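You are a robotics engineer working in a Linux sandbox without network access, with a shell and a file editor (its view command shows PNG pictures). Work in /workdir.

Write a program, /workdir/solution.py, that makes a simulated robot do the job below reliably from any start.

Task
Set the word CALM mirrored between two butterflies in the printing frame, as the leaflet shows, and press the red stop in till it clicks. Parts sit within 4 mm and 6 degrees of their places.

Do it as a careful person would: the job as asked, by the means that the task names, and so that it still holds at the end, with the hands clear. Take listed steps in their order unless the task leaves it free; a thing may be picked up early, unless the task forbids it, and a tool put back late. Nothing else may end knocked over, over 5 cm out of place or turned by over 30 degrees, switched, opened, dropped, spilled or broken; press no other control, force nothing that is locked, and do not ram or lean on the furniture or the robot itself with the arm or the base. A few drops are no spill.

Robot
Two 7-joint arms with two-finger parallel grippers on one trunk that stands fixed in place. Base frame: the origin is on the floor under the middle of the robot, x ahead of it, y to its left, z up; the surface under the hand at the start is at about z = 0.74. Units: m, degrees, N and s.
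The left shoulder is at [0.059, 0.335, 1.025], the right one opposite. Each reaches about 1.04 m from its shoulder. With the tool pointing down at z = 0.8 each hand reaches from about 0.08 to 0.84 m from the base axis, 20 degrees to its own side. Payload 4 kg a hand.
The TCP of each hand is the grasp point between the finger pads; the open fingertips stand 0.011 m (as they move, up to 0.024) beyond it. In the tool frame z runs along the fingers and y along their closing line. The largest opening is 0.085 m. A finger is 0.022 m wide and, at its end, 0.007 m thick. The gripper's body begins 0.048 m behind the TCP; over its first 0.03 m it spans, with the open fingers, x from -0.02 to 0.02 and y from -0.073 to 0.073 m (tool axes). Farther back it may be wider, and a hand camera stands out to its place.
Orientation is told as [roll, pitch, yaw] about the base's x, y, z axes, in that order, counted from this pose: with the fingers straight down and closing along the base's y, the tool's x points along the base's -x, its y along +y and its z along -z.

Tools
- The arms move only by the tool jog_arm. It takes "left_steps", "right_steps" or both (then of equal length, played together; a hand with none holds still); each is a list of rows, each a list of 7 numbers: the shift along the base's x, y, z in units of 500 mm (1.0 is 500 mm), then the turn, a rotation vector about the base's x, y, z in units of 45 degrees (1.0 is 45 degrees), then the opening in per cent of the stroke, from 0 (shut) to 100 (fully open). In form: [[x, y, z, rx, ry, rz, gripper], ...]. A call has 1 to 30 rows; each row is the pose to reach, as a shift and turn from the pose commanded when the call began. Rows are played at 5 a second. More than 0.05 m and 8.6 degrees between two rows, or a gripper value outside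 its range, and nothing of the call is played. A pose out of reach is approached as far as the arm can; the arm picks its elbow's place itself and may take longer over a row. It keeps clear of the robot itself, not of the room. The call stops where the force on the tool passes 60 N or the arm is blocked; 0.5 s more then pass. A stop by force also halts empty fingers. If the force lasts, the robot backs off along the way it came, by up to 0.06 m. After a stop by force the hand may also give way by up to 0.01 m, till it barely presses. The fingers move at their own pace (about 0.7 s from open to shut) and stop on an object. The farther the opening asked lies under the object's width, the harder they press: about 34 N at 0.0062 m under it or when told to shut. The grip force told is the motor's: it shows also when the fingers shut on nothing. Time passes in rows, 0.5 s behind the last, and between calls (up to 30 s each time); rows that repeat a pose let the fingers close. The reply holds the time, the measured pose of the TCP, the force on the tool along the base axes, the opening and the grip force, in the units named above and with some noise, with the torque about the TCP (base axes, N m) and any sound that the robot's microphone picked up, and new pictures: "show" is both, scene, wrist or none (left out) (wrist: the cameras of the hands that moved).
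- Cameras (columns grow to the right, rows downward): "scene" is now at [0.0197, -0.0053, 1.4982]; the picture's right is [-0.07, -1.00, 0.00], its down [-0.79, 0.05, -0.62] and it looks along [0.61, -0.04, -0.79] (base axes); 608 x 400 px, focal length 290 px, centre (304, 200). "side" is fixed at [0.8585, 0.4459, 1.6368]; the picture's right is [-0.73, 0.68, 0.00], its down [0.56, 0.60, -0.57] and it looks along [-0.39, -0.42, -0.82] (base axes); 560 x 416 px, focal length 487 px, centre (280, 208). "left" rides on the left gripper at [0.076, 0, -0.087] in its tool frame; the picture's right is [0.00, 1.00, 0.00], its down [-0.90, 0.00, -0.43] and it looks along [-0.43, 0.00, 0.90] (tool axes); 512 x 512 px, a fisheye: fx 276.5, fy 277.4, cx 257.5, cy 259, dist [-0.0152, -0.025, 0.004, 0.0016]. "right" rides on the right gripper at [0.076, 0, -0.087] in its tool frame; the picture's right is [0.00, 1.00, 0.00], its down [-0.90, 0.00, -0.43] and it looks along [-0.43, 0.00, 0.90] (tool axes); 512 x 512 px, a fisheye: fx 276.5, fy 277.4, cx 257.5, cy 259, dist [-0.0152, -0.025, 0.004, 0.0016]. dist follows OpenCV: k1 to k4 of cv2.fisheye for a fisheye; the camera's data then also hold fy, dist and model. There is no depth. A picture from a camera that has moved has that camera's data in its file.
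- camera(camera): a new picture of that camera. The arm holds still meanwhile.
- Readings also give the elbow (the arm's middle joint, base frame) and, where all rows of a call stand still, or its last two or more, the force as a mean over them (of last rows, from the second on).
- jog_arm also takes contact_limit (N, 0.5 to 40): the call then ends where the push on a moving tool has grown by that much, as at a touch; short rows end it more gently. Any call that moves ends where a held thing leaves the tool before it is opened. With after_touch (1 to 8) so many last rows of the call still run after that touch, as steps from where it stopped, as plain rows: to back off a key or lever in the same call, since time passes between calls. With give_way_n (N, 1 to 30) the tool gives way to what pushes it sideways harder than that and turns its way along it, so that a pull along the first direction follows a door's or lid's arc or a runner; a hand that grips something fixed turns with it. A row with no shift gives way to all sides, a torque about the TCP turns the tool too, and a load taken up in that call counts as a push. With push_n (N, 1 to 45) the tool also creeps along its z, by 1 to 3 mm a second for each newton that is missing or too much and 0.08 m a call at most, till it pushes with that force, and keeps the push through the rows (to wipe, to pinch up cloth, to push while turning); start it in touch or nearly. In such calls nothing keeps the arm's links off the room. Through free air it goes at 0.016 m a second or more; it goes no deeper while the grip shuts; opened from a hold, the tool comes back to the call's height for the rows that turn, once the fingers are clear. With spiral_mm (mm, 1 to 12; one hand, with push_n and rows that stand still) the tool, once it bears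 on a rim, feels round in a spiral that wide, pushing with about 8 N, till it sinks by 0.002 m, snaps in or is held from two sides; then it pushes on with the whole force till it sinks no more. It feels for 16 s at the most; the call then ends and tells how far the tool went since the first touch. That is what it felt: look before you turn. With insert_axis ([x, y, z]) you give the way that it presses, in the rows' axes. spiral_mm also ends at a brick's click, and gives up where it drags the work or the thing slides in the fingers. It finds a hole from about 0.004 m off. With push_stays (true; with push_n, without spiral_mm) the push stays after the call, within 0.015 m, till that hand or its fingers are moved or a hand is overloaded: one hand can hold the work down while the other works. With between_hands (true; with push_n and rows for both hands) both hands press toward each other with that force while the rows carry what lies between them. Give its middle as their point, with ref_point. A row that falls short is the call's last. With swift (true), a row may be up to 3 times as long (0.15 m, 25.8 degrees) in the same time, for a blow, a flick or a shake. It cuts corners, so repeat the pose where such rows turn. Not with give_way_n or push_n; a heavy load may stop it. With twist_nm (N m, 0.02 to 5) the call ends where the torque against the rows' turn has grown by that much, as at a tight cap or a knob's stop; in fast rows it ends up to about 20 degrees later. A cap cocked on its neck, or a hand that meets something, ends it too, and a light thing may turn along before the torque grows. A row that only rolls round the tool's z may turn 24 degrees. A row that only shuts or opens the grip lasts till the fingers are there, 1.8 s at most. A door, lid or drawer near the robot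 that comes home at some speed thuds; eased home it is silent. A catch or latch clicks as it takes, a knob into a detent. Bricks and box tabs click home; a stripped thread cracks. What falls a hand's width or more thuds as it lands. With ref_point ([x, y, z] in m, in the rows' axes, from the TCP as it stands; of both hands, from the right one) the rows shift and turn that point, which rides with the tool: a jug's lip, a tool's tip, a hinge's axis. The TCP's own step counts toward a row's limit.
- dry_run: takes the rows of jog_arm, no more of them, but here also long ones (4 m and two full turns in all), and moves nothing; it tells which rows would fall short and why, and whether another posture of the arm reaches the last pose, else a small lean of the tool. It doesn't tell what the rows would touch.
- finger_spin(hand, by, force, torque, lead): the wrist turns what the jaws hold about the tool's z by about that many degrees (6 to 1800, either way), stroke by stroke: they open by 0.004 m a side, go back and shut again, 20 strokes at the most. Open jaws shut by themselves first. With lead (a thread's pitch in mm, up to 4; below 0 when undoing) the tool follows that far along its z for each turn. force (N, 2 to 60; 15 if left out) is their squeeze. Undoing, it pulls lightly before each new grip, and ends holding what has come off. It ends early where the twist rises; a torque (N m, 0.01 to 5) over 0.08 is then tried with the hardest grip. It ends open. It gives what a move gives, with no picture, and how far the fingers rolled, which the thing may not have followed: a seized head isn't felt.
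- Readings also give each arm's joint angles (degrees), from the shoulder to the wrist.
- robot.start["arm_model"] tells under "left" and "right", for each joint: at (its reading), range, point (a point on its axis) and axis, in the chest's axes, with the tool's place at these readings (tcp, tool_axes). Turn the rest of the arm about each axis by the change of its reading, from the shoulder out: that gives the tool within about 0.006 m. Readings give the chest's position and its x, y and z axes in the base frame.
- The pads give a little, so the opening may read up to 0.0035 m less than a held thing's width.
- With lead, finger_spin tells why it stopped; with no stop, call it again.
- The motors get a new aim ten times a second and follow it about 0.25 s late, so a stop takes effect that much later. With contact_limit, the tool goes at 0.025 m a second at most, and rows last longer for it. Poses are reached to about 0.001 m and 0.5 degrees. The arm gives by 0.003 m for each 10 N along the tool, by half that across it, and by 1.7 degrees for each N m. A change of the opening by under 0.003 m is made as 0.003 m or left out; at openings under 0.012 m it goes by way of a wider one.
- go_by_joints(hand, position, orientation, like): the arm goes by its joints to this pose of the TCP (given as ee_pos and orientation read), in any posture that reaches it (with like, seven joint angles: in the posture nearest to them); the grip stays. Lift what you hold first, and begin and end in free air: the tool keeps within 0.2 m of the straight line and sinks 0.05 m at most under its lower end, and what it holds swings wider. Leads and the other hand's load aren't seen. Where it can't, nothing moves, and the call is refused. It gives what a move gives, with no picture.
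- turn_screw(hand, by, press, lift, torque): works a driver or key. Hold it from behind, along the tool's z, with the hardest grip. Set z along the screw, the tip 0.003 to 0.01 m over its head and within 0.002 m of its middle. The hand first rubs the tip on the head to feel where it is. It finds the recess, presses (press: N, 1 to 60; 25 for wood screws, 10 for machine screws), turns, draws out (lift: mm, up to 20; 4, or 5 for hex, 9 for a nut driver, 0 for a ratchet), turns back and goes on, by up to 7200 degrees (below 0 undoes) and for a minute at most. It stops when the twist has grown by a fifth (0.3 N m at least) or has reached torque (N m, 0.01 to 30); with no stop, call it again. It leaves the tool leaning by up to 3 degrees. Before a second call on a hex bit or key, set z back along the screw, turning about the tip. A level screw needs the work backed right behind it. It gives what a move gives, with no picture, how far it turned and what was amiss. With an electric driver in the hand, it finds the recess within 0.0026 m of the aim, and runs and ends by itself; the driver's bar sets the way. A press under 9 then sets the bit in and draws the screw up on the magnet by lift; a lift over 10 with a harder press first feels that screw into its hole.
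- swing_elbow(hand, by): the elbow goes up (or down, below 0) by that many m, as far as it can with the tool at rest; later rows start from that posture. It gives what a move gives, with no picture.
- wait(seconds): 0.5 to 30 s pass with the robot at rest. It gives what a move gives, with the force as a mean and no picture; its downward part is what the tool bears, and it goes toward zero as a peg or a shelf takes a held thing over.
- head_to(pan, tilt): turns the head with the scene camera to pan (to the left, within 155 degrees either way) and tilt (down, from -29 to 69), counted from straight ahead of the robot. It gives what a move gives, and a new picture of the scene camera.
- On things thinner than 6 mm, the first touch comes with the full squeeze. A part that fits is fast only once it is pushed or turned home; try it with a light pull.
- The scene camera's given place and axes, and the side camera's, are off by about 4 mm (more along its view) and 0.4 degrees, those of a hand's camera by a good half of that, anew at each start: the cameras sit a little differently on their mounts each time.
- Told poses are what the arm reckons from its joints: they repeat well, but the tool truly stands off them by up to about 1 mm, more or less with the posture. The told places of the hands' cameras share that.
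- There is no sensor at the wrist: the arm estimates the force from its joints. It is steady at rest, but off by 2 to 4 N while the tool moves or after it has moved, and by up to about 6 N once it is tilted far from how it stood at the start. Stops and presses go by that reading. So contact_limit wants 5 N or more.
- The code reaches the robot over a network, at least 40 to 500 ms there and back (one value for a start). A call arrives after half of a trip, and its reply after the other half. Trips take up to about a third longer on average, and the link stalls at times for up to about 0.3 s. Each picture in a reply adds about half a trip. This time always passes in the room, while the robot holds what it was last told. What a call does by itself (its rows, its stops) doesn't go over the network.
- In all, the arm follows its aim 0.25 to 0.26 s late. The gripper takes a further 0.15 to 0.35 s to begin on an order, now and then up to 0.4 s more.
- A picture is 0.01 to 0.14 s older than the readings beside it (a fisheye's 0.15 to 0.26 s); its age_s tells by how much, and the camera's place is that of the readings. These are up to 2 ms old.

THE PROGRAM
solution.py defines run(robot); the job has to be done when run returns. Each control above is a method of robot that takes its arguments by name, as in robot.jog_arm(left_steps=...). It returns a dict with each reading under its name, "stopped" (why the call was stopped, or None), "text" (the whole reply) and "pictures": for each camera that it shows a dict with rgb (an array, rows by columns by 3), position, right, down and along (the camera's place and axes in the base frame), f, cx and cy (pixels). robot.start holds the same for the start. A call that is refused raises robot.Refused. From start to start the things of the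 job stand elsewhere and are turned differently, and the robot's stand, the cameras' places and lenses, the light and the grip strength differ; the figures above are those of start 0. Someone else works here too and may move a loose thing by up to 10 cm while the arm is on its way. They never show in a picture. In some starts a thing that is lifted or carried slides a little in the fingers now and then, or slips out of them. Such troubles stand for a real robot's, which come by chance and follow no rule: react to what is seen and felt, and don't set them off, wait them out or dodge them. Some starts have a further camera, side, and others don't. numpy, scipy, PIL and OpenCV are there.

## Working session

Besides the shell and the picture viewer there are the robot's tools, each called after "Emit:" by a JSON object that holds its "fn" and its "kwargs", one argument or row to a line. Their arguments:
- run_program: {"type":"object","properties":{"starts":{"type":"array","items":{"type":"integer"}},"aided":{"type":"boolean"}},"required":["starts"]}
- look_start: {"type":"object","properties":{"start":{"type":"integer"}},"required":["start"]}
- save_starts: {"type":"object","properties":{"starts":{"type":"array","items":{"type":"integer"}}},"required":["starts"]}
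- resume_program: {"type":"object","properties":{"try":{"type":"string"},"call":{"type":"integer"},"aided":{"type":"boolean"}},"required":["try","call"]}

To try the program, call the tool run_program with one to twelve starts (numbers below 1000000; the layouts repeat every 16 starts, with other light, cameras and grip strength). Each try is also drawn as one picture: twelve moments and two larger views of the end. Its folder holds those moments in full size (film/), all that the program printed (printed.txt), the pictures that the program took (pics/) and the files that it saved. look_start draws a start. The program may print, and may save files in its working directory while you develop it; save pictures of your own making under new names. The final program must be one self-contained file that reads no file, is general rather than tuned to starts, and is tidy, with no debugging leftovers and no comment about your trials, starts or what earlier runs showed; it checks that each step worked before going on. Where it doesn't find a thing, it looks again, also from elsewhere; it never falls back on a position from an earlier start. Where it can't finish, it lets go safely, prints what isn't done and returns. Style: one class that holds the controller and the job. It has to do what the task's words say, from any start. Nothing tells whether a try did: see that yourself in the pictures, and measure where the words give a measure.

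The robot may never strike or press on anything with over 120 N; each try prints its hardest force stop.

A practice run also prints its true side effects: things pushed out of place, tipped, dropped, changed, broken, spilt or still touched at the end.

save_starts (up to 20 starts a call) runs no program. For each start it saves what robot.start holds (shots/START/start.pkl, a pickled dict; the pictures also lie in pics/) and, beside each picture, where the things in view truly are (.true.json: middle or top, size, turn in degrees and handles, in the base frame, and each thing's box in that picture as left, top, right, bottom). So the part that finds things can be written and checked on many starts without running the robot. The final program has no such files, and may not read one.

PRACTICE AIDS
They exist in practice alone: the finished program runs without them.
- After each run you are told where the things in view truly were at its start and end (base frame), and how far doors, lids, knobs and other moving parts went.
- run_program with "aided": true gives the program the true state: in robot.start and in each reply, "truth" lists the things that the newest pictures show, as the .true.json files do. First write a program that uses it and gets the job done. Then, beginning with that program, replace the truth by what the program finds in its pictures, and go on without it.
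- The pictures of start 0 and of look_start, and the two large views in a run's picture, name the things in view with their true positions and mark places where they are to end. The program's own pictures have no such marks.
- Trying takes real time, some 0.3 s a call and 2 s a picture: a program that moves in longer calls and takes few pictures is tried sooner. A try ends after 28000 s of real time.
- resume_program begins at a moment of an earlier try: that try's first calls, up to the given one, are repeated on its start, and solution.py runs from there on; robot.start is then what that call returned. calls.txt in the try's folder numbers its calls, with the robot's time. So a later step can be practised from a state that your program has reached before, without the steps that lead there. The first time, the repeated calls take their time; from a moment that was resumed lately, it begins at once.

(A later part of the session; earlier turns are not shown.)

Emit:
{"fn": "run_program", "kwargs": {
  "starts": [235,236,237,238,255,245,248,244,241,246,247,261]
}}

```text
start 235: the program ran to its end; ended at 501 s after 285 calls; force stops 0; side effects: none; picture: runs/038_start235/film.png
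truly, at the start (base frame, m): printing frame middle [0.604, 0.007, 0.75], turned 68.0 degrees; butterfly ornament middle [0.63, 0.266, 0.758], turned -88.0 degrees; letter m block middle [0.699, 0.191, 0.756], turned -25.0 degrees; letter l block middle [0.669, -0.407, 0.756], turned -141.0 degrees; letter a block middle [0.496, 0.23, 0.758], turned -159.0 degrees; letter c block middle [0.559, -0.368, 0.758], turned 7.0 degrees; butterfly ornament middle [0.587, -0.265, 0.758], turned -47.0 degrees; end stop middle [0.512, -0.406, 0.754], turned -136.0 degrees; type board middle [0.573, 0.285, 0.743], turned -86.0 degrees; letter e block middle [0.621, 0.308, 0.758], turned -91.0 degrees; sorts board middle [0.561, -0.36, 0.743], turned -119.0 degrees; letter p block middle [0.597, -0.408, 0.758], turned -115.0 degrees; wood type leaflet middle [0.866, -0.005, 0.873], turned -84.0 degrees
truly, at the end (base frame, m): printing frame middle [0.604, 0.006, 0.75], turned 68.0 degrees; butterfly ornament middle [0.626, 0.061, 0.762], turned 68.0 degrees; letter m block middle [0.587, -0.035, 0.762], turned 68.0 degrees; letter l block middle [0.596, -0.011, 0.762], turned 68.0 degrees; letter a block middle [0.605, 0.011, 0.762], turned 68.0 degrees; letter c block middle [0.615, 0.034, 0.762], turned 68.0 degrees; butterfly ornament middle [0.575, -0.065, 0.762], turned 68.0 degrees; end stop middle [0.636, 0.086, 0.762], turned -112.0 degrees; sorts board middle [0.561, -0.36, 0.743], turned -119.0 degrees; letter p block middle [0.597, -0.408, 0.758], turned -115.0 degrees; type board middle [0.573, 0.285, 0.743], turned -86.0 degrees; letter e block middle [0.621, 0.308, 0.758], turned -91.0 degrees
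The line is set and the stop has clicked.
time [500.9, 285] cpu 44

start 236: the program ran to its end; ended at 691 s after 379 calls; force stops 0; side effects: none; picture: runs/038_start236/film.png
truly, at the start (base frame, m): printing frame middle [0.615, -0.192, 0.75], turned -143.0 degrees; butterfly ornament middle [0.678, 0.221, 0.758], turned 92.0 degrees; letter m block middle [0.63, 0.097, 0.758], turned -176.0 degrees; letter l block middle [0.676, -0.367, 0.758], turned 141.0 degrees; letter a block middle [0.614, 0.041, 0.758], turned -5.0 degrees; letter c block middle [0.527, -0.499, 0.752], turned 173.0 degrees; butterfly ornament middle [0.544, -0.392, 0.755], turned -161.0 degrees; end stop middle [0.625, -0.566, 0.752], turned -107.0 degrees; type board middle [0.63, 0.134, 0.743], turned -90.0 degrees; letter e block middle [0.681, 0.154, 0.758], turned -95.0 degrees; sorts board middle [0.664, -0.446, 0.743], turned -92.0 degrees; letter p block middle [0.718, -0.472, 0.758], turned -88.0 degrees
truly, at the end (base frame, m): printing frame middle [0.616, -0.191, 0.75], turned -143.0 degrees; butterfly ornament middle [0.568, -0.227, 0.762], turned -143.0 degrees; letter m block middle [0.651, -0.164, 0.762], turned -143.0 degrees; letter l block middle [0.631, -0.18, 0.762], turned -143.0 degrees; letter a block middle [0.612, -0.194, 0.762], turned -143.0 degrees; letter c block middle [0.592, -0.209, 0.762], turned -143.0 degrees; butterfly ornament middle [0.677, -0.145, 0.762], turned -143.0 degrees; end stop middle [0.547, -0.243, 0.762], turned 37.0 degrees; sorts board middle [0.664, -0.446, 0.743], turned -92.0 degrees; type board middle [0.63, 0.134, 0.743], turned -90.0 degrees; letter p block middle [0.718, -0.472,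 0.758], turned -88.0 degrees; letter e block middle [0.681, 0.154, 0.758], turned -95.0 degrees
The line is set and the stop has clicked.
time [691.2, 379] cpu 54

start 237: the program ran to its end; ended at 510 s after 288 calls; force stops 0; side effects: none; picture: runs/038_start237/film.png
truly, at the start (base frame, m): printing frame middle [0.609, -0.038, 0.75], turned -111.0 degrees; butterfly ornament middle [0.676, 0.178, 0.758], turned -114.0 degrees; letter m block middle [0.624, 0.261, 0.758], turned 53.0 degrees; letter l block middle [0.551, -0.338, 0.758], turned -7.0 degrees; letter a block middle [0.614, 0.352, 0.758], turned 100.0 degrees; letter c block middle [0.641, -0.354, 0.758], turned -68.0 degrees; butterfly ornament middle [0.545, -0.217, 0.758], turned 104.0 degrees; end stop middle [0.605, -0.431, 0.751], turned -116.0 degrees; type board middle [0.641, 0.271, 0.743], turned -85.0 degrees; letter e block middle [0.689, 0.295, 0.758], turned -90.0 degrees; sorts board middle [0.64, -0.308, 0.743], turned -91.0 degrees; letter p block middle [0.694, -0.334, 0.758], turned -87.0 degrees; wood type leaflet middle [0.884, -0.114, 0.873], turned -94.0 degrees
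truly, at the end (base frame, m): printing frame middle [0.61, -0.038, 0.75], turned -111.0 degrees; butterfly ornament middle [0.637, 0.034, 0.762], turned -111.0 degrees; letter m block middle [0.625, 0.004, 0.762], turned -111.0 degrees; letter l block middle [0.616, -0.02, 0.762], turned -111.0 degrees; letter a block middle [0.608, -0.042, 0.762], turned -111.0 degrees; letter c block middle [0.599, -0.066, 0.762], turned -111.0 degrees; butterfly ornament middle [0.588, -0.093, 0.762], turned -111.0 degrees; end stop middle [0.579, -0.118, 0.762], turned 69.0 degrees; sorts board middle [0.64, -0.308, 0.743], turned -91.0 degrees; type board middle [0.641, 0.271, 0.743], turned -85.0 degrees; letter p block middle [0.694, -0.334, 0.758], turned -87.0 degrees; letter e block middle [0.689, 0.295, 0.758], turned -90.0 degrees
The line is set and the stop has clicked.
time [509.5, 288] cpu 28

start 238: the program ran to its end; ended at 809 s after 453 calls; force stops 0; side effects: none; picture: runs/038_start238/film.png
truly, at the start (base frame, m): printing frame middle [0.63, -0.07, 0.75], turned -86.0 degrees; butterfly ornament middle [0.609, 0.137, 0.758], turned -160.0 degrees; letter m block middle [0.52, 0.14, 0.758], turned 81.0 degrees; letter l block middle [0.634, -0.338, 0.758], turned 17.0 degrees; letter a block middle [0.59, 0.312, 0.758], turned -49.0 degrees; letter c block middle [0.579, -0.228, 0.752], turned 82.0 degrees; butterfly ornament middle [0.524, -0.358, 0.758], turned 36.0 degrees; end stop middle [0.57, -0.486, 0.751], turned -89.0 degrees; type board middle [0.582, 0.236, 0.743], turned -97.0 degrees; letter e block middle [0.634, 0.249, 0.758], turned -102.0 degrees; sorts board middle [0.575, -0.362, 0.743], turned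 -89.0 degrees; letter p block middle [0.63, -0.387, 0.758], turned -85.0 degrees; wood type leaflet middle [0.842, -0.126, 0.873], turned -89.0 degrees
truly, at the end (base frame, m): printing frame middle [0.63, -0.07, 0.75], turned -86.0 degrees; butterfly ornament middle [0.634, -0.129, 0.762], turned -86.0 degrees; letter m block middle [0.627, -0.025, 0.762], turned -86.0 degrees; letter l block middle [0.629, -0.051, 0.762], turned -86.0 degrees; letter a block middle [0.63, -0.074, 0.762], turned -86.0 degrees; letter c block middle [0.632, -0.1, 0.762], turned -86.0 degrees; butterfly ornament middle [0.626, 0.007, 0.762], turned -86.0 degrees; end stop middle [0.636, -0.155, 0.762], turned 94.0 degrees; sorts board middle [0.575, -0.362, 0.743], turned -89.0 degrees; type board middle [0.582, 0.236, 0.743], turned -97.0 degrees; letter p block middle [0.63, -0.387, 0.758], turned -85.0 degrees; letter e block middle [0.634, 0.249, 0.758], turned -102.0 degrees
Trying again: the stop doesn't click this way up.
The line is set and the stop has clicked.
time [809.4, 453] cpu 56

start 255: the program ran to its end; ended at 524 s after 300 calls; force stops 0; side effects: none; picture: runs/038_start255/film.png
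truly, at the start (base frame, m): printing frame middle [0.708, -0.005, 0.75], turned -12.0 degrees; butterfly ornament middle [0.653, 0.241, 0.758], turned -37.0 degrees; letter m block middle [0.747, 0.336, 0.758], turned 67.0 degrees; letter l block middle [0.625, -0.205, 0.758], turned -133.0 degrees; letter a block middle [0.749, 0.216, 0.758], turned -97.0 degrees; letter c block middle [0.776, -0.217, 0.758], turned -40.0 degrees; butterfly ornament middle [0.574, -0.326, 0.758], turned -156.0 degrees; end stop middle [0.577, -0.403, 0.748], turned -19.0 degrees; type board middle [0.666, 0.288, 0.743], turned -108.0 degrees; letter e block middle [0.72, 0.292, 0.758], turned -113.0 degrees; sorts board middle [0.693, -0.301, 0.743], turned -105.0 degrees; letter p block middle [0.739, -0.34, 0.758], turned -101.0 degrees
truly, at the end (base frame, m): printing frame middle [0.708, -0.005, 0.75], turned -12.0 degrees; butterfly ornament middle [0.632, 0.011, 0.762], turned -12.0 degrees; letter m block middle [0.664, 0.004, 0.762], turned -12.0 degrees; letter l block middle [0.689, -0.001, 0.762], turned -12.0 degrees; letter a block middle [0.712, -0.006, 0.762], turned -12.0 degrees; letter c block middle [0.737, -0.011, 0.762], turned -12.0 degrees; butterfly ornament middle [0.765, -0.018, 0.762], turned -12.0 degrees; end stop middle [0.792, -0.023, 0.762], turned 168.0 degrees; type board middle [0.666, 0.288, 0.743], turned -108.0 degrees; sorts board middle [0.693, -0.301, 0.743], turned -105.0 degrees; letter e block middle [0.72, 0.292, 0.758], turned -113.0 degrees; letter p block middle [0.739, -0.34, 0.758], turned -101.0 degrees
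The line is set and the stop has clicked.
time [523.9, 300] cpu 32

start 245: the program ran to its end; ended at 675 s after 345 calls; force stops 0; side effects: none; picture: runs/038_start245/film.png
truly, at the start (base frame, m): printing frame middle [0.705, -0.173, 0.75], turned 27.0 degrees; butterfly ornament middle [0.605, 0.123, 0.758], turned -84.0 degrees; letter m block middle [0.699, 0.18, 0.758], turned 156.0 degrees; letter l block middle [0.767, -0.526, 0.758], turned 139.0 degrees; letter a block middle [0.593, 0.202, 0.758], turned -130.0 degrees; letter c block middle [0.675, -0.481, 0.758], turned 8.0 degrees; butterfly ornament middle [0.627, -0.437, 0.758], turned -166.0 degrees; end stop middle [0.653, -0.58, 0.754], turned -55.0 degrees; type board middle [0.667, 0.111, 0.743], turned -97.0 degrees; letter e block middle [0.72, 0.125, 0.758], turned -102.0 degrees; sorts board middle [0.687, -0.458, 0.743], turned -71.0 degrees
truly, at the end (base frame, m): printing frame middle [0.704, -0.174, 0.75], turned 27.0 degrees; butterfly ornament middle [0.757, -0.147, 0.762], turned 27.0 degrees; letter m block middle [0.664, -0.193, 0.762], turned 27.0 degrees; letter l block middle [0.687, -0.182, 0.762], turned 27.0 degrees; letter a block middle [0.708, -0.171, 0.762], turned 27.0 degrees; letter c block middle [0.731, -0.16, 0.762], turned 27.0 degrees; butterfly ornament middle [0.636, -0.209, 0.762], turned 27.0 degrees; end stop middle [0.781, -0.135, 0.762], turned -153.0 degrees; sorts board middle [0.687, -0.458, 0.743], turned -71.0 degrees
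The line is set and the stop has clicked.
time [674.4, 345] cpu 37

start 248: the program ran to its end; ended at 1129 s after 514 calls; force stops 0; side effects: none; picture: runs/038_start248/film.png
truly, at the start (base frame, m): printing frame middle [0.655, -0.079, 0.75], turned -136.0 degrees; butterfly ornament middle [0.679, 0.166, 0.758], turned -156.0 degrees; letter m block middle [0.574, 0.39, 0.757], turned 45.0 degrees; letter l block middle [0.524, -0.379, 0.755], turned 34.0 degrees; letter a block middle [0.638, 0.395, 0.755], turned 99.0 degrees; letter c block middle [0.544, -0.308, 0.758], turned 107.0 degrees; butterfly ornament middle [0.718, -0.312, 0.758], turned 170.0 degrees; end stop middle [0.633, -0.41, 0.754], turned 22.0 degrees; sorts board middle [0.644, -0.33, 0.743], turned -91.0 degrees; type board middle [0.629, 0.272, 0.743], turned -94.0 degrees; letter p block middle [0.699, -0.356, 0.758], turned -87.0 degrees; letter e block middle [0.68, 0.288, 0.758], turned -99.0 degrees
truly, at the end (base frame, m): printing frame middle [0.656, -0.079, 0.75], turned -135.0 degrees; butterfly ornament middle [0.711, -0.025, 0.762], turned -136.0 degrees; letter m block middle [0.688, -0.048, 0.762], turned -136.0 degrees; letter l block middle [0.669, -0.066, 0.762], turned -136.0 degrees; letter a block middle [0.652, -0.082, 0.762], turned -136.0 degrees; letter c block middle [0.634, -0.1, 0.762], turned -136.0 degrees; butterfly ornament middle [0.613, -0.12, 0.762], turned -136.0 degrees; end stop middle [0.595, -0.139, 0.762], turned 44.0 degrees; type board middle [0.629, 0.272, 0.743], turned -94.0 degrees; sorts board middle [0.644, -0.33, 0.743], turned -91.0 degrees; letter e block middle [0.68, 0.288, 0.758], turned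 -99.0 degrees; letter p block middle [0.7, -0.357, 0.758], turned -87.0 degrees
Trying again: the stop doesn't click this way up.
The line is set and the stop has clicked.
time [1128.8, 514] cpu 56

start 244: the program ran to its end; ended at 835 s after 462 calls; force stops 0; side effects: none; picture: runs/038_start244/film.png
truly, at the start (base frame, m): printing frame middle [0.636, 0.018, 0.75], turned -171.0 degrees; butterfly ornament middle [0.796, 0.196, 0.756], turned -97.0 degrees; letter m block middle [0.657, 0.4, 0.758], turned -139.0 degrees; letter l block middle [0.731, -0.371, 0.758], turned -59.0 degrees; letter a block middle [0.58, 0.318, 0.756], turned -100.0 degrees; letter c block middle [0.573, -0.221, 0.755], turned 126.0 degrees; butterfly ornament middle [0.678, -0.379, 0.758], turned 91.0 degrees; end stop middle [0.622, -0.347, 0.754], turned -121.0 degrees; type board middle [0.695, 0.296, 0.743], turned -100.0 degrees; letter e block middle [0.748, 0.307, 0.758], turned -105.0 degrees; sorts board middle [0.692, -0.272, 0.743], turned -92.0 degrees
truly, at the end (base frame, m): printing frame middle [0.636, 0.018, 0.75], turned -171.0 degrees; butterfly ornament middle [0.713, 0.03, 0.762], turned -171.0 degrees; letter m block middle [0.681, 0.025, 0.762], turned -171.0 degrees; letter l block middle [0.655, 0.021, 0.762], turned -171.0 degrees; letter a block middle [0.632, 0.017, 0.762], turned -171.0 degrees; letter c block middle [0.607, 0.014, 0.762], turned -171.0 degrees; butterfly ornament middle [0.578, 0.01, 0.762], turned -171.0 degrees; end stop middle [0.552, 0.005, 0.762], turned 9.0 degrees; type board middle [0.695, 0.296, 0.743], turned -100.0 degrees; sorts board middle [0.692, -0.272, 0.743], turned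 -92.0 degrees; letter p block middle [0.746, -0.299, 0.758], turned -88.0 degrees; letter e block middle [0.748, 0.307, 0.758], turned -105.0 degrees
Trying again: the butterfly slipped out of the fingers.
Trying again: the stop slipped out of the fingers.
Trying again: the stop doesn't click this way up.
The line is set and the stop has clicked.
time [835.3, 462] cpu 51

start 241: the program ran to its end; ended at 508 s after 277 calls; force stops 0; side effects: none; picture: runs/038_start241/film.png
truly, at the start (base frame, m): printing frame middle [0.674, -0.058, 0.75], turned 131.0 degrees; butterfly ornament middle [0.755, 0.246, 0.752], turned 83.0 degrees; letter m block middle [0.599, 0.344, 0.752], turned 155.0 degrees; letter l block middle [0.573, -0.399, 0.758], turned 117.0 degrees; letter a block middle [0.522, 0.247, 0.758], turned 100.0 degrees; letter c block middle [0.748, -0.367, 0.756], turned 136.0 degrees; butterfly ornament middle [0.523, -0.453, 0.756], turned 79.0 degrees; end stop middle [0.652, -0.47, 0.754], turned -97.0 degrees; type board middle [0.613, 0.2, 0.743], turned -95.0 degrees; letter e block middle [0.665, 0.216, 0.758], turned -100.0 degrees; sorts board middle [0.631, -0.354, 0.743], turned -101.0 degrees
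truly, at the end (base frame, m): printing frame middle [0.674, -0.058, 0.75], turned 131.0 degrees; butterfly ornament middle [0.725, -0.117, 0.762], turned 131.0 degrees; letter m block middle [0.704, -0.092, 0.762], turned 131.0 degrees; letter l block middle [0.687, -0.073, 0.762], turned 131.0 degrees; letter a block middle [0.671, -0.055, 0.762], turned 131.0 degrees; letter c block middle [0.655, -0.036, 0.762], turned 131.0 degrees; butterfly ornament middle [0.636, -0.014, 0.762], turned 131.0 degrees; end stop middle [0.618, 0.006, 0.762], turned -49.0 degrees; sorts board middle [0.631, -0.354, 0.743], turned -101.0 degrees; type board middle [0.613, 0.2, 0.743], turned -95.0 degrees; letter p block middle [0.68, -0.389, 0.758], turned -97.0 degrees; letter e block middle [0.665, 0.216, 0.758], turned -100.0 degrees
The line is set and the stop has clicked.
time [508.0, 277] cpu 33

start 246: the program ran to its end; ended at 704 s after 382 calls; force stops 0; side effects: none; picture: runs/038_start246/film.png
truly, at the start (base frame, m): printing frame middle [0.608, -0.191, 0.75], turned 133.0 degrees; butterfly ornament middle [0.705, 0.021, 0.758], turned 139.0 degrees; letter m block middle [0.591, 0.151, 0.758], turned -110.0 degrees; letter l block middle [0.557, -0.352, 0.756], turned -12.0 degrees; letter a block middle [0.534, 0.23, 0.758], turned 179.0 degrees; letter c block middle [0.575, -0.453, 0.758], turned -7.0 degrees; butterfly ornament middle [0.683, -0.552, 0.758], turned 139.0 degrees; end stop middle [0.608, -0.563, 0.754], turned -164.0 degrees; sorts board middle [0.642, -0.47, 0.743], turned -90.0 degrees; type board middle [0.628, 0.117, 0.743], turned -92.0 degrees; letter e block middle [0.679, 0.135, 0.758],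 turned -97.0 degrees; letter p block middle [0.697, -0.495, 0.758], turned -86.0 degrees
truly, at the end (base frame, m): printing frame middle [0.608, -0.192, 0.75], turned 133.0 degrees; butterfly ornament middle [0.662, -0.247, 0.762], turned 133.0 degrees; letter m block middle [0.639, -0.224, 0.762], turned 133.0 degrees; letter l block middle [0.622, -0.205, 0.762], turned 133.0 degrees; letter a block middle [0.605, -0.188, 0.762], turned 133.0 degrees; letter c block middle [0.588, -0.17, 0.762], turned 133.0 degrees; butterfly ornament middle [0.568, -0.148, 0.762], turned 133.0 degrees; end stop middle [0.55, -0.129, 0.762], turned -47.0 degrees; sorts board middle [0.642, -0.47, 0.743], turned -90.0 degrees; letter p block middle [0.697, -0.495, 0.758], turned -86.0 degrees; type board middle [0.628, 0.117, 0.743], turned -92.0 degrees; letter e block middle [0.679, 0.135, 0.758], turned -97.0 degrees
Trying again: the butterfly slipped out of the fingers.
The line is set and the stop has clicked.
time [704.2, 382] cpu 49

start 247: the program ran to its end; ended at 543 s after 276 calls; force stops 0; side effects: none; picture: runs/038_start247/film.png
truly, at the start (base frame, m): printing frame middle [0.601, -0.011, 0.75], turned -72.0 degrees; butterfly ornament middle [0.601, 0.379, 0.758], turned 32.0 degrees; letter m block middle [0.657, 0.208, 0.758], turned -108.0 degrees; letter l block middle [0.543, -0.337, 0.758], turned -60.0 degrees; letter a block middle [0.473, 0.2, 0.754], turned 6.0 degrees; letter c block middle [0.64, -0.224, 0.758], turned 111.0 degrees; butterfly ornament middle [0.504, -0.414, 0.756], turned 116.0 degrees; end stop middle [0.605, -0.44, 0.754], turned -92.0 degrees; type board middle [0.591, 0.281,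 0.743], turned -86.0 degrees; letter e block middle [0.639, 0.305, 0.758], turned -91.0 degrees; sorts board middle [0.617, -0.335, 0.743], turned -86.0 degrees
truly, at the end (base frame, m): printing frame middle [0.601, -0.011, 0.75], turned -72.0 degrees; butterfly ornament middle [0.576, 0.063, 0.762], turned -72.0 degrees; letter m block middle [0.586, 0.032, 0.762], turned -72.0 degrees; letter l block middle [0.595, 0.008, 0.762], turned -72.0 degrees; letter a block middle [0.602, -0.015, 0.762], turned -72.0 degrees; letter c block middle [0.61, -0.039, 0.762], turned -72.0 degrees; butterfly ornament middle [0.619, -0.067, 0.762], turned -72.0 degrees; end stop middle [0.628, -0.092, 0.762], turned 108.0 degrees; type board middle [0.591, 0.281, 0.743], turned -86.0 degrees; sorts board middle [0.617, -0.335, 0.743], turned -86.0 degrees; letter e block middle [0.639, 0.305, 0.758], turned -91.0 degrees; letter p block middle [0.674, -0.356, 0.758], turned -82.0 degrees
The line is set and the stop has clicked.
time [542.5, 276] cpu 33

start 261: the program ran to its end; ended at 741 s after 377 calls; force stops 0; side effects: none; picture: runs/038_start261/film.png
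truly, at the start (base frame, m): printing frame middle [0.705, -0.174, 0.75], turned 27.0 degrees; butterfly ornament middle [0.606, 0.123, 0.758], turned -84.0 degrees; letter m block middle [0.699, 0.18, 0.758], turned 156.0 degrees; letter l block middle [0.767, -0.526, 0.758], turned 139.0 degrees; letter a block middle [0.593, 0.202, 0.758], turned -130.0 degrees; letter c block middle [0.675, -0.481, 0.758], turned 7.0 degrees; butterfly ornament middle [0.627, -0.437, 0.758], turned -166.0 degrees; end stop middle [0.653, -0.58, 0.754], turned -55.0 degrees; sorts board middle [0.687, -0.458, 0.743], turned -71.0 degrees; letter p block middle [0.747, -0.464, 0.758], turned -67.0 degrees; type board middle [0.667, 0.111, 0.743], turned -98.0 degrees; letter e block middle [0.72, 0.124, 0.758], turned -103.0 degrees
truly, at the end (base frame, m): printing frame middle [0.705, -0.174, 0.75], turned 27.0 degrees; butterfly ornament middle [0.757, -0.148, 0.762], turned 27.0 degrees; letter m block middle [0.665, -0.194, 0.762], turned 27.0 degrees; letter l block middle [0.688, -0.183, 0.762], turned 27.0 degrees; letter a block middle [0.708, -0.172, 0.762], turned 27.0 degrees; letter c block middle [0.731, -0.16, 0.762], turned 27.0 degrees; butterfly ornament middle [0.636, -0.209, 0.762], turned 27.0 degrees; end stop middle [0.781, -0.135, 0.762], turned -153.0 degrees; sorts board middle [0.687, -0.458, 0.743], turned -71.0 degrees
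Trying again: the M slipped out of the fingers.
The line is set and the stop has clicked.
time [741.4, 377] cpu 49
```

```bash
cd /workdir && cat build.sh && ./build.sh final && python3 lint.py; wc solution.py
```

```text
#!/bin/bash
cd /workdir
if [ "$1" = final ]; then cat p1_head.py p2_vision.py p3_job.py | grep -v '#dev$' > solution.py; else cat p1_head.py p2_vision.py p3_job.py p4_dev.py > solution.py; fi
python3 -m py_compile solution.py && wc -l solution.py
1518 solution.py
unused __init__
   nodoc unit   nodoc turn_vector   nodoc inverse   nodoc carry   nodoc heading   nodoc grid   nodoc relief   nodoc project   nodoc correlation   nodoc straight_path   nodoc shifted   nodoc tilt   nodoc lies_flat   nodoc grip_width   nodoc box_of   nodoc run   nodoc __init__   nodoc measured   nodoc tool   nodoc gap   nodoc nudge   nodoc park_joints   nodoc set_fingers   nodoc park   nodoc nearer_hand   nodoc on_frame   nodoc nearest_part   nodoc run   nodoc fit   nodoc shown   nodoc worth_a_look   nodoc rank   nodoc fit   nodoc off_seat   nodoc go
long []
[]
 1518 10595 84227 solution.py
```

```bash
cd /workdir && sed -n 1,420p solution.py
```

```text
"""Sets CALM, mirrored, between two butterflies in the printing frame and presses the red stop in.

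Every thing is found by fitting its known shape to the edges in the hand cameras' pictures.
A part that lies on its side, or that no hand can take straight to its place, is first set
down upright on a bare spot of the table.  The stop looks alike from both ends but clicks only
one way up, so it is turned over if it stays silent.  Units: metres and degrees, unless marked as mm.
"""
import itertools
from functools import lru_cache, partial
from types import SimpleNamespace as Record

import cv2
import numpy as np
from scipy import ndimage, sparse

MM = 0.001
X, Y, Z = np.eye(3)

# The robot.
SIDE = {"left": 1, "right": -1}
SHOULDER = {hand: np.array([0.06, side * 0.33, 1.025]) for hand, side in SIDE.items()}
PARKING = {hand: (0.38, side * 0.36, 1.0) for hand, side in SIDE.items()}
# A parked arm has its elbow up and out, and all joints far from their ends.
PARKED_JOINTS = [-60, 30, -85, 105, 30, 75, 145]
UPPER_ARM, FOREARM, WRIST_TO_TCP = 0.421, 0.314, 0.31
TOOL_DOWN = np.diag([-1.0, 1.0, -1.0])
CAMERA_AT = np.array([0.076, 0.0, -0.087])
CAMERA_AXES = np.array([[0.0, -0.9026, -0.4305], [1.0, 0.0, 0.0], [0.0, -0.4305, 0.9026]])
STROKE = 0.085
FINGER_WIDTH = 0.022
# Half the size of the flat end of the two shut fingertips.
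TIPS_HALF = np.array([0.009, 0.005])
# Outline of one open fingertip as its hand's camera sees it (mm, tool axes): from, to, outward.
FINGER_OUTLINE = [((9.1, 44.0, 10.7), (9.1, 48.0, 10.7), (1, 0, 0)), ((6.0, 42.7, 10.7), (-7.0, 42.7, 10.7), (0, -1, 0)),
                  ((-11.0, 43.0, 7.0), (-11.0, 43.0, -16.0), (0, -1, 0)), ((11.0, 49.5, 7.5), (11.0, 49.6, 2.5), (0, 1, 0))]

# The parts: x runs along the line, y up the letter, z out of the face; the origin is the body's middle.
WIDTH = {"butterfly": 0.034, "M": 0.031, "L": 0.020, "A": 0.027, "C": 0.024, "E": 0.022, "P": 0.026, "stop": 0.016}
DEPTH, TYPE_HEIGHT, RELIEF = 0.030, 0.023, 0.003
LINE = ("butterfly", "M", "L", "A", "C", "butterfly", "stop")
# The turns that bring each of a part's six faces up.
FACES = (0 * Z, 90 * X, 90 * Y, -90 * X, -90 * Y, 180 * X)

# The frame: the origin is the middle of its top, x runs toward the red mark, the label lies at -y.
FRAME_HALF = np.array([0.109, 0.040])
FRAME_HEIGHT = 0.020
SLOT_HALF = np.array([0.094, 0.0155])
SLOT_DEPTH = 0.010
LABEL = [(-45.2, -34.1), (45.2, -34.1), (45.2, -21.9), (-45.2, -21.9)]
MARK = [(78.7, -32.2), (93.3, -32.2), (86.0, -19.4)]

# The table, as high as it is told, and the boards on it.
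TABLE, BOARD_HEIGHT = 0.74, 0.006
# The room kept free for the shelf at the table's left end: its half size, and how far ahead it begins.
SHELF_HALF, SHELF_FRONT = np.array([0.4, 0.4, 0.33]), 0.45
# The room kept free for the counter at the table's near right corner: its half size, and its far, left, upper corner.
COUNTER_HALF, COUNTER_CORNER = np.array([0.4, 0.4, 0.4]), np.array([0.31, -0.38, 0.93])

# The leaflet: the origin is the middle of its lower edge, y runs away from the reader.
LEAFLET_HALF, LEAFLET_HEIGHT, LEAFLET_LEAN = 0.21, 0.265, 0.55


def arc(x, y, a, b, first, last, count):
    """Points on an ellipse."""
    return [(x + a * np.cos(t), y + b * np.sin(t)) for t in np.radians(np.linspace(first, last, count))]


def mirrored(half):
    """The closed outline of which one half is given."""
    return half + [(-x, y) for x, y in reversed(half) if x]


WING_EYE = [(10.9, 7.7), (9.3, 8.1), (7.6, 7.3), (6.5, 5.7), (6.5, 4.4), (8.0, 4.0), (9.7, 4.8), (10.9, 6.3)]
# The raised faces in mm: the outline, then its holes.
GLYPHS = {
    "butterfly": [mirrored([(0, -8.6), (1.6, -6.9), (3.8, -9.0), (6.2, -10.2), (7.9, -10.2), (9.2, -9.3), (9.9, -7.8),
                            (9.7, -6.0), (6.9, -1.2), (10.6, 1.1), (13.6, 4.5), (14.7, 7.0), (14.7, 9.0), (13.6, 10.7),
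                            (11.3, 11.6), (8.9, 11.3), (2.0, 7.6), (0, 9.2)]),
                  WING_EYE, [(-x, y) for x, y in WING_EYE]],
    "M": [mirrored([(0, -7.4), (9.1, 4.2), (9.1, -11.9), (13.3, -11.9), (13.3, 11.9), (9.3, 11.9), (0, -0.2)])],
    "L": [[(7.8, 11.9), (3.7, 11.9), (3.7, -7.7), (-7.7, -7.7), (-7.7, -11.9), (7.8, -11.9)]],
    "A": [mirrored([(4.6, -6.6), (6.8, -11.9), (11.1, -11.9), (2.2, 11.9)]), [(0, 5.2), (3.0, -2.3), (-3.0, -2.3)]],
    "C": [arc(-0.4, 0, 10.3, 11.9, -139, 139, 17) + arc(-0.4, 0, 6.1, 7.6, 142, -142, 13)],
    "E": [[(-8.8, 11.9), (-8.8, 7.7), (4.7, 7.7), (4.7, 2.1), (-6.8, 2.1), (-6.8, -2.1), (4.7, -2.1), (4.7, -7.7),
           (-8.8, -7.7), (-8.8, -11.9), (8.8, -11.9), (8.8, 11.9)]],
    "P": [arc(-0.8, 4.5, 9.9, 7.4, 90, 270, 11) + [(6.5, -2.9), (6.5, -11.9), (10.7, -11.9), (10.7, 11.9)],
          arc(-0.8, 4.5, 5.1, 3.2, 90, 270, 7) + [(6.4, 1.3), (6.4, 7.7)]],
}

# How the colour (r, g, b) changes across an edge, going outward; ANY takes every change.
ANY = (0.0, 0.0, 0.0)
INK_TO_WOOD = (1.0, 0.0, -0.6)
RED_TO_OTHER = (-1.0, 1.0, 0.0)
LABEL_TO_FRAME = (-0.5, -0.5, 0.0)
FRAME_TO_TABLE = (1.0, 0.0, -0.3)
DARK_TO_LIGHT = (0.4, 0.4, 0.2)

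# The shifts by which a way through the air can be moved off an obstacle.
DETOURS = ((0, 0, 0), (-0.06, 0, 0), (0, -0.06, 0), (-0.12, 0, 0), (-0.12, -0.12, 0), (-0.2, 0, 0), (0.06, 0, 0.06), (0, 0, 0.13))
# Where a hand looks down from, at first and when a part is missing: x, distance from the frame's middle, twist.
SURVEYS = (((0.56, 0.08, 20), (0.70, 0.22, 20), (0.68, 0.40, 20), (0.52, 0.32, 60)),
           ((0.45, 0.42, 200), (0.45, 0.2, 200), (0.66, 0.1, 130), (0.66, 0.32, 130)),
           ((0.42, 0.05, 30), (0.42, 0.3, 30), (0.6, 0.55, 30), (0.76, 0.35, 30), (0.76, 0.12, 30)))


# ---------------------------------------------------------------- geometry

def unit(v):
    return v / (np.linalg.norm(v, axis=-1, keepdims=True) + 1e-12)


def turn(vector):
    """The rotation matrix of a rotation vector in degrees."""
    return cv2.Rodrigues(np.radians(np.asarray(vector, float)))[0]


def turn_vector(matrix):
    return np.degrees(cv2.Rodrigues(np.ascontiguousarray(matrix))[0].ravel())


def rigid(axes=np.eye(3), origin=(0, 0, 0)):
    """A pose as a 4 x 4 matrix."""
    pose = np.eye(4)
    pose[:3, :3], pose[:3, 3] = axes, origin
    return pose


def inverse(pose):
    return rigid(pose[:3, :3].T, -pose[:3, :3].T @ pose[:3, 3])


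def carry(pose, points):
    return points @ pose[:3, :3].T + pose[:3, 3]


def heading(vector):
    return np.degrees(np.arctan2(vector[1], vector[0]))


def grid(*axes):
    return np.stack(np.meshgrid(*axes, indexing="ij"), -1).reshape(-1, len(axes))


def relief(kind):
    return RELIEF if kind in GLYPHS else 0


def half_size(kind):
    """Half the size of a part's body, without its raised face."""
    return np.array([WIDTH[kind], DEPTH, TYPE_HEIGHT - relief(kind)]) / 2


def box_distance(points, pose, half):
    """How far points lie outside a box; negative inside."""
    over = np.abs(carry(inverse(pose), points)) - half
    return np.linalg.norm(np.maximum(over, 0), axis=-1) + np.minimum(over.max(-1), 0)


def tip_length(gap):
    """How far the fingertips stand beyond the TCP: they swing on links."""
    return np.sqrt(0.0571 ** 2 - (gap / 2 - 0.005) ** 2) - 0.0327


# ---------------------------------------------------------------- cameras

def make_view(picture, mount=np.eye(4), gap=None):
    """A picture with its camera; gap is the opening of the hand that carries it."""
    left, _, right = np.linalg.svd(np.array([picture["right"], picture["down"], picture["along"]]).T)
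    told = rigid(left @ right, picture["position"])
    return Record(image=np.asarray(picture["rgb"], np.float32), pose=told @ mount, gap=gap,
                  tool=told @ inverse(rigid(CAMERA_AXES, CAMERA_AT)), dist=picture.get("dist"),
                  focal=np.array([picture["f"], picture.get("fy", picture["f"])]),
                  centre=np.array([picture["cx"], picture["cy"]]))


def project(view, points):
    local = carry(inverse(view.pose), points)
    if view.dist is None:
        return view.centre + view.focal * local[..., :2] / np.maximum(local[..., 2:], 1e-6)
    radius = np.hypot(local[..., 0], local[..., 1]) + 1e-12
    angle = np.arctan2(radius, local[..., 2])
    bent = angle * np.polyval([*view.dist[::-1], 1.0], angle ** 2)
    return view.centre + view.focal * local[..., :2] * (bent / radius)[..., None]


def sample(image, pixels, mode=cv2.INTER_LINEAR):
    """The picture's values at a table of pixels."""
    return cv2.remap(image, pixels.astype(np.float32), None, mode, borderMode=cv2.BORDER_REPLICATE)


def in_sight(view, pixels):
    """Which pixels lie in the picture and are not covered by the camera's own hand."""
    if not hasattr(view, "open"):
        view.open = np.zeros(view.image.shape[:2], np.uint8)
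        view.open[3:-3, 3:-3] = 1
        if view.gap is not None:
            lens = cv2.circle(np.zeros_like(view.open), tuple(view.centre.astype(int)), 268, 1, -1)
            view.open &= lens
            inner, tip = view.gap / 2 - 0.4 * MM, tip_length(view.gap)
            boxes = [grid((-0.0115, 0.0115), (inner, inner + 0.009), (tip - 0.04, tip + 0.5 * MM)),
                     grid((-0.009, 0.009), (inner + 0.007, inner + 0.017), (tip - 0.04, tip - 0.008)),
                     grid((-0.02, 0.02), (inner + 0.003, 0.085), (-0.06, tip - 0.034))]
            for corners in boxes + [box * (1, -1, 1) for box in boxes]:
                outline = project(view, carry(view.tool, corners))
                cv2.fillConvexPoly(view.open, cv2.convexHull(outline.round().astype(np.int32)), 0)
            view.open[int(view.centre[1] + 0.5 * view.focal[1]):] = 0
    column = np.clip(pixels[..., 0].round().astype(int), 0, view.open.shape[1] - 1)
    row = np.clip(pixels[..., 1].round().astype(int), 0, view.open.shape[0] - 1)
    return view.open[row, column] > 0


def hidden(view, points, covers):
    """Which points lie in or behind one of these boxes, each a pose and a half size."""
    behind = np.zeros(len(points), bool)
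    for cover, half in covers:
        start = carry(inverse(cover), points)
        ray = carry(inverse(cover), view.pose[:3, 3]) - start + 1e-9
        ends = np.sort([(-half - start) / ray, (half - start) / ray], 0)
        behind |= np.maximum(ends[0].max(1), 0) < np.minimum(ends[1].min(1), 1)
    return behind


def flatten(view, xs, ys, z):
    """The picture laid on a level plane, indexed by x and y, and where it is valid."""
    pixels = project(view, grid(xs, ys, [z])).reshape(len(xs), len(ys), 2)
    return sample(view.image, pixels), in_sight(view, pixels)


# ---------------------------------------------------------------- shapes

def trace(polygon, pitch, hole=False):
    """Points along a polygon given in mm, with their directions and outward normals."""
    corners = np.array(polygon, np.float32)
    if (cv2.contourArea(corners, oriented=True) > 0) == hole:
        corners = corners[::-1]
    corners = np.c_[corners * MM, np.zeros(len(corners))]
    sides = np.roll(corners, -1, 0) - corners
    ends = np.r_[0, np.cumsum(np.linalg.norm(sides, axis=1))]
    at = np.arange(pitch / 2, ends[-1], pitch)
    index = np.searchsorted(ends, at) - 1
    along = unit(sides)[index]
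    return corners[index] + along * (at - ends[index])[:, None], along, np.cross(along, Z)


@lru_cache(None)
def part_model(kind, pitch):
    """The edges of a part's body, and the outline and mask of its raised face."""
    rounding, inset = np.multiply((0.4, 0) if kind in GLYPHS else (2.0, 0.27), MM)
    half = half_size(kind) - rounding - inset
    edges = []
    for axis, first, second in itertools.product(range(3), (-1, 1), (-1, 1)):
        along, one, other = np.eye(3)[axis], first * np.eye(3)[axis - 1], second * np.eye(3)[axis - 2]
        count = round(2 * half[axis] / pitch)
        edges += [((one + other + along * at) * half, along, one, other) for at in np.linspace(-1, 1, count + 2)[1:-1]]
    model = Record(rounding=rounding, edges=np.array(edges).transpose(1, 0, 2), top=half_size(kind)[2])
    if kind in GLYPHS:
        rings = [trace(ring, 0.7 * pitch, hole=i > 0) for i, ring in enumerate(GLYPHS[kind])]
        model.glyph = [np.vstack(arrays) for arrays in zip(*rings)]
        model.mask = cv2.fillPoly(np.zeros((201, 201), np.uint8),
                                  [np.round((np.array(ring) * 5 + 100) * 16).astype(np.int32) for ring in GLYPHS[kind]], 1, shift=4)
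    return model


def inked(model, points, slope):
    """Whether a ray from points on the body's top, rising with that slope, meets the raised face."""
    hit = False
    for height in (0, RELIEF / 3, 2 * RELIEF / 3, RELIEF):
        cell = np.clip((points[..., :2] + slope * height) * 5000 + 100.5, 0, 200).astype(int)
        hit = hit | (model.mask[cell[..., 1], cell[..., 0]] > 0)
    return hit


def part_edges(kind, eyes, pitch):
    """The edges of a part as seen from each of several eyes, all in the part's own axes."""
    model = part_model(kind, pitch)
    core, along, one, other = model.edges
    ray = unit(eyes[:, None] - core)
    facing = np.stack([(ray * one).sum(-1), (ray * other).sum(-1)])
    crease = facing.min(0) > 0
    across = unit(np.cross(along, ray))
    across *= np.sign((across * (one + other)).sum(-1, keepdims=True))
    points = core + model.rounding * np.where(crease[..., None], unit(one + other), across)
    seen = (facing.max(0) > 0) & (~crease | (facing.min(0) > 0.2))
    if kind not in GLYPHS:
        colour = np.where(crease[..., None], ANY, RED_TO_OTHER)
        return Record(points=points, along=np.broadcast_to(along, points.shape), outward=across, colour=colour, seen=seen)
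    slope = ray[..., :2] / np.maximum(ray[..., 2:], 0.05)
    seen &= ~((core[:, 2] > model.top - MM) & (ray[..., 2] > 0) & inked(model, points, slope))
    flat, tangent, normal = model.glyph
    ray = unit(eyes[:, None] - flat - Z * model.top)
    slope = ray[..., :2] / np.maximum(ray[..., 2:], 0.05)
    height = np.where((ray * normal).sum(-1, keepdims=True) > 0, 0, RELIEF)
    beside = (flat + normal * MM)[:, :2] - slope * height
    clear = (ray[..., 2] > 0.25) & ~inked(model, beside, slope)
    clear &= (np.abs(beside) < half_size(kind)[:2] + 0.5 * MM).all(-1)
    raised = flat + Z * (model.top + height)
    joined = np.concatenate([points, raised], 1)
    colour = np.vstack([np.tile(ANY, (len(core), 1)), np.tile(INK_TO_WOOD, (len(flat), 1))])
    return Record(points=joined, along=np.broadcast_to(np.vstack([along, tangent]), joined.shape),
                  outward=np.concatenate([across, np.broadcast_to(normal, raised.shape)], 1),
                  colour=np.broadcast_to(colour, joined.shape), seen=np.concatenate([seen, clear], 1))


def frame_edges(eye):
    """The frame's label and mark, and the edges of its top that stand against the table."""
    rim = trace(grid((-1, 1), (-1, 1))[[0, 2, 3, 1]] * FRAME_HALF / MM, 4 * MM)
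    keep = ((np.abs(rim[0][:, :2]) < FRAME_HALF - 8 * MM).any(1)) & ((unit(eye - rim[0]) * rim[2]).sum(1) < -0.03)
    pieces = [(trace(LABEL, 2 * MM), LABEL_TO_FRAME), (trace(MARK, 1.5 * MM), RED_TO_OTHER),
              ([array[keep] for array in rim], FRAME_TO_TABLE)]
    return [np.vstack(arrays) for arrays in zip(*[(*piece, np.tile(colour, (len(piece[0]), 1))) for piece, colour in pieces])]


def finger_edges():
    """The outline of the open fingertips as the hand's camera sees it, in the tool's axes."""
    lines = []
    for first, last, outward in FINGER_OUTLINE:
        points = np.linspace(first, last, 8) * MM
        for flip in ((1, 1, 1), (1, -1, 1)):
            along = unit(points[-1] - points[0]) * flip
            lines += [(point * flip, along, np.multiply(outward, flip), DARK_TO_LIGHT) for point in points]
    return list(np.array(lines).transpose(1, 0, 2))


def visible_edges(view, kind, pose, covers=()):
    """A thing's edges that the view shows: points, directions, outward normals and colour changes."""
    eye = carry(inverse(pose), view.pose[:3, 3])
    if kind == "fingers":
        points, along, outward, colour = finger_edges()
    elif kind == "frame":
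        points, along, outward, colour = frame_edges(eye)
    else:
        edges = part_edges(kind, eye[None], 2 * MM)
        points, along, outward, colour = (a[edges.seen] for a in (edges.points, edges.along, edges.outward, edges.colour))
    points, along, outward = carry(pose, points), along @ pose[:3, :3].T, outward @ pose[:3, :3].T
    keep = (in_sight(view, project(view, points)) | (kind == "fingers")) & ~hidden(view, points, covers)
    return points[keep], along[keep], outward[keep], colour[keep]


# ---------------------------------------------------------------- fitting

def measure_edges(view, points, along, outward, colour, reach):
    """Looks across each edge for the colour change: its offset in pixels, its strength, and the offset's slope in space."""
    pixels = project(view, points)
    slope = np.stack([(project(view, points + 1e-4 * axis) - pixels) / 1e-4 for axis in np.eye(3)], -1)
    tangent = unit(np.einsum("nij,nj->ni", slope, along))
    normal = tangent[:, ::-1] * (-1, 1)
    normal *= np.where(np.einsum("ni,nij,nj->n", normal, slope, outward) < 0, -1, 1)[:, None]
    steps = np.arange(-reach - 1.5, reach + 1.51, 0.5)
    line = pixels[:, None] + normal[:, None] * steps[:, None]
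    profile = sum(sample(view.image, line + k * tangent[:, None], cv2.INTER_CUBIC) for k in (-1, 0, 1)) / 3
    profile = ndimage.gaussian_filter1d(profile, 1.0, axis=1)
    change = (profile[:, 2:] - profile[:, :-2]) / (profile.mean((1, 2)) + 15)[:, None, None]
    plain = np.sqrt(change.mean(-1) ** 2 + 2 * (change[..., 0] - change[..., 2]) ** 2)
    strength = np.where(colour.any(1)[:, None], np.einsum("nsc,nc->ns", change, colour), plain)
    before, peak, after = strength[:, :-2], strength[:, 1:-1], strength[:, 2:]
    steps = steps[2:-2]
    merit = np.sqrt(np.maximum(peak, 0)) * (peak >= before) * (peak > after) * np.exp(-(steps / (reach + 0.5)) ** 2)
    rows, best = np.arange(len(points)), merit.argmax(1)
    before, peak, after = before[rows, best], peak[rows, best], after[rows, best]
    offset = steps[best] + 0.25 * np.clip((after - before) / np.maximum(2 * peak - before - after, 1e-6), -1, 1)
    weight = (merit[rows, best] > 0) * peak ** 2 / (peak ** 2 + 0.03 ** 2)
    return offset, weight, np.einsum("ni,nij->nj", normal, slope)


def fit_pose(views, kind, pose, reaches=(5, 4, 3, 2, 1.5, 1.5), leeway=(8, 8, 8, 20, 20, 20), covers=()):
    """Moves a thing onto its edges in the views; leeway tells how far (mm, degrees) it may be off along its axes.

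    A seventh unknown takes up how far blur makes the light side of each edge spread.
    """
    start, prior = pose, np.diag(1 / np.square([*leeway, 0.5]))
    for reach in reaches:
        moved = inverse(start) @ pose
        matrix, vector = prior.copy(), -prior @ np.r_[moved[:3, 3] / MM, turn_vector(moved[:3, :3]), 0]
        slopes, offsets, weights = [], [], []
        for view in views:
            edges = visible_edges(view, kind, pose, covers)
            if len(edges[0]):
                offset, weight, slope = measure_edges(view, *edges, reach)
                twist = np.cross(edges[0] - pose[:3, 3], slope)
                spread = np.sign(edges[3].sum(1, keepdims=True))
                slopes.append(np.hstack([slope @ pose[:3, :3] * MM, np.radians(twist @ pose[:3, :3]), spread]))
                offsets.append(offset)
                weights.append(weight * np.where(edges[3].any(1), 1.0, 0.5))
        if not slopes:
            break
        slopes, offsets, weights = np.vstack(slopes), np.concatenate(offsets), np.concatenate(weights)
        step = np.zeros(7)
        for _ in range(4):
            robust = weights / (1 + ((offsets - slopes @ step) / (0.35 * reach)) ** 2)
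            step = np.linalg.solve(matrix + slopes.T * robust @ slopes, vector + slopes.T * robust @ offsets)
        pose = pose @ rigid(turn(step[3:6]), step[:3] * MM)
    return pose


def support(views, kind, pose, covers=()):
    """How well (0 to 1) the views bear out a thing's edges, and the share of plain and of coloured edges in that."""
    hits, coloured = [np.zeros(0)], [np.zeros(0, bool)]
    for view in views:
        edges = visible_edges(view, kind, pose, covers)
        if len(edges[0]):
            offset, weight, _ = measure_edges(view, *edges, 2)
            hits.append(weight * np.exp(-(offset / 1.1) ** 2))
            coloured.append(edges[3].any(1))
    hits, coloured = np.concatenate(hits), np.concatenate(coloured)
    return Record(all=hits.sum() / (len(hits) + 5), plain=hits[~coloured].sum() / ((~coloured).sum() + 3),
                  coloured=hits[coloured].sum() / (coloured.sum() + 3))


def face_match(view, kind, pose):
    """How well (-1 to 1) a block's face shows its glyph, and how squarely (0 to 1) the view sees that face."""
    model, half = part_model(kind, 2 * MM), half_size(kind)
    points = grid(np.arange(-half[0] + MM, half[0] - 0.9 * MM, MM), np.arange(-half[1] + MM, half[1] - 0.9 * MM, MM), [half[2]])
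    ray = unit(carry(inverse(pose), view.pose[:3, 3]) - points)
    pixels = project(view, carry(pose, points))
    keep = in_sight(view, pixels)
    if ray[:, 2].mean() < 0.3 or keep.mean() < 0.6:
        return 0.0, 0.0
    wood = ~inked(model, points, ray[:, :2] / ray[:, 2:])[keep]
    colour = np.log(sample(view.image, pixels[None, keep])[0] + 8)
    return correlation(wood * 1.0, colour[:, 0] - 0.65 * colour[:, 2]), ray[:, 2].mean()
```

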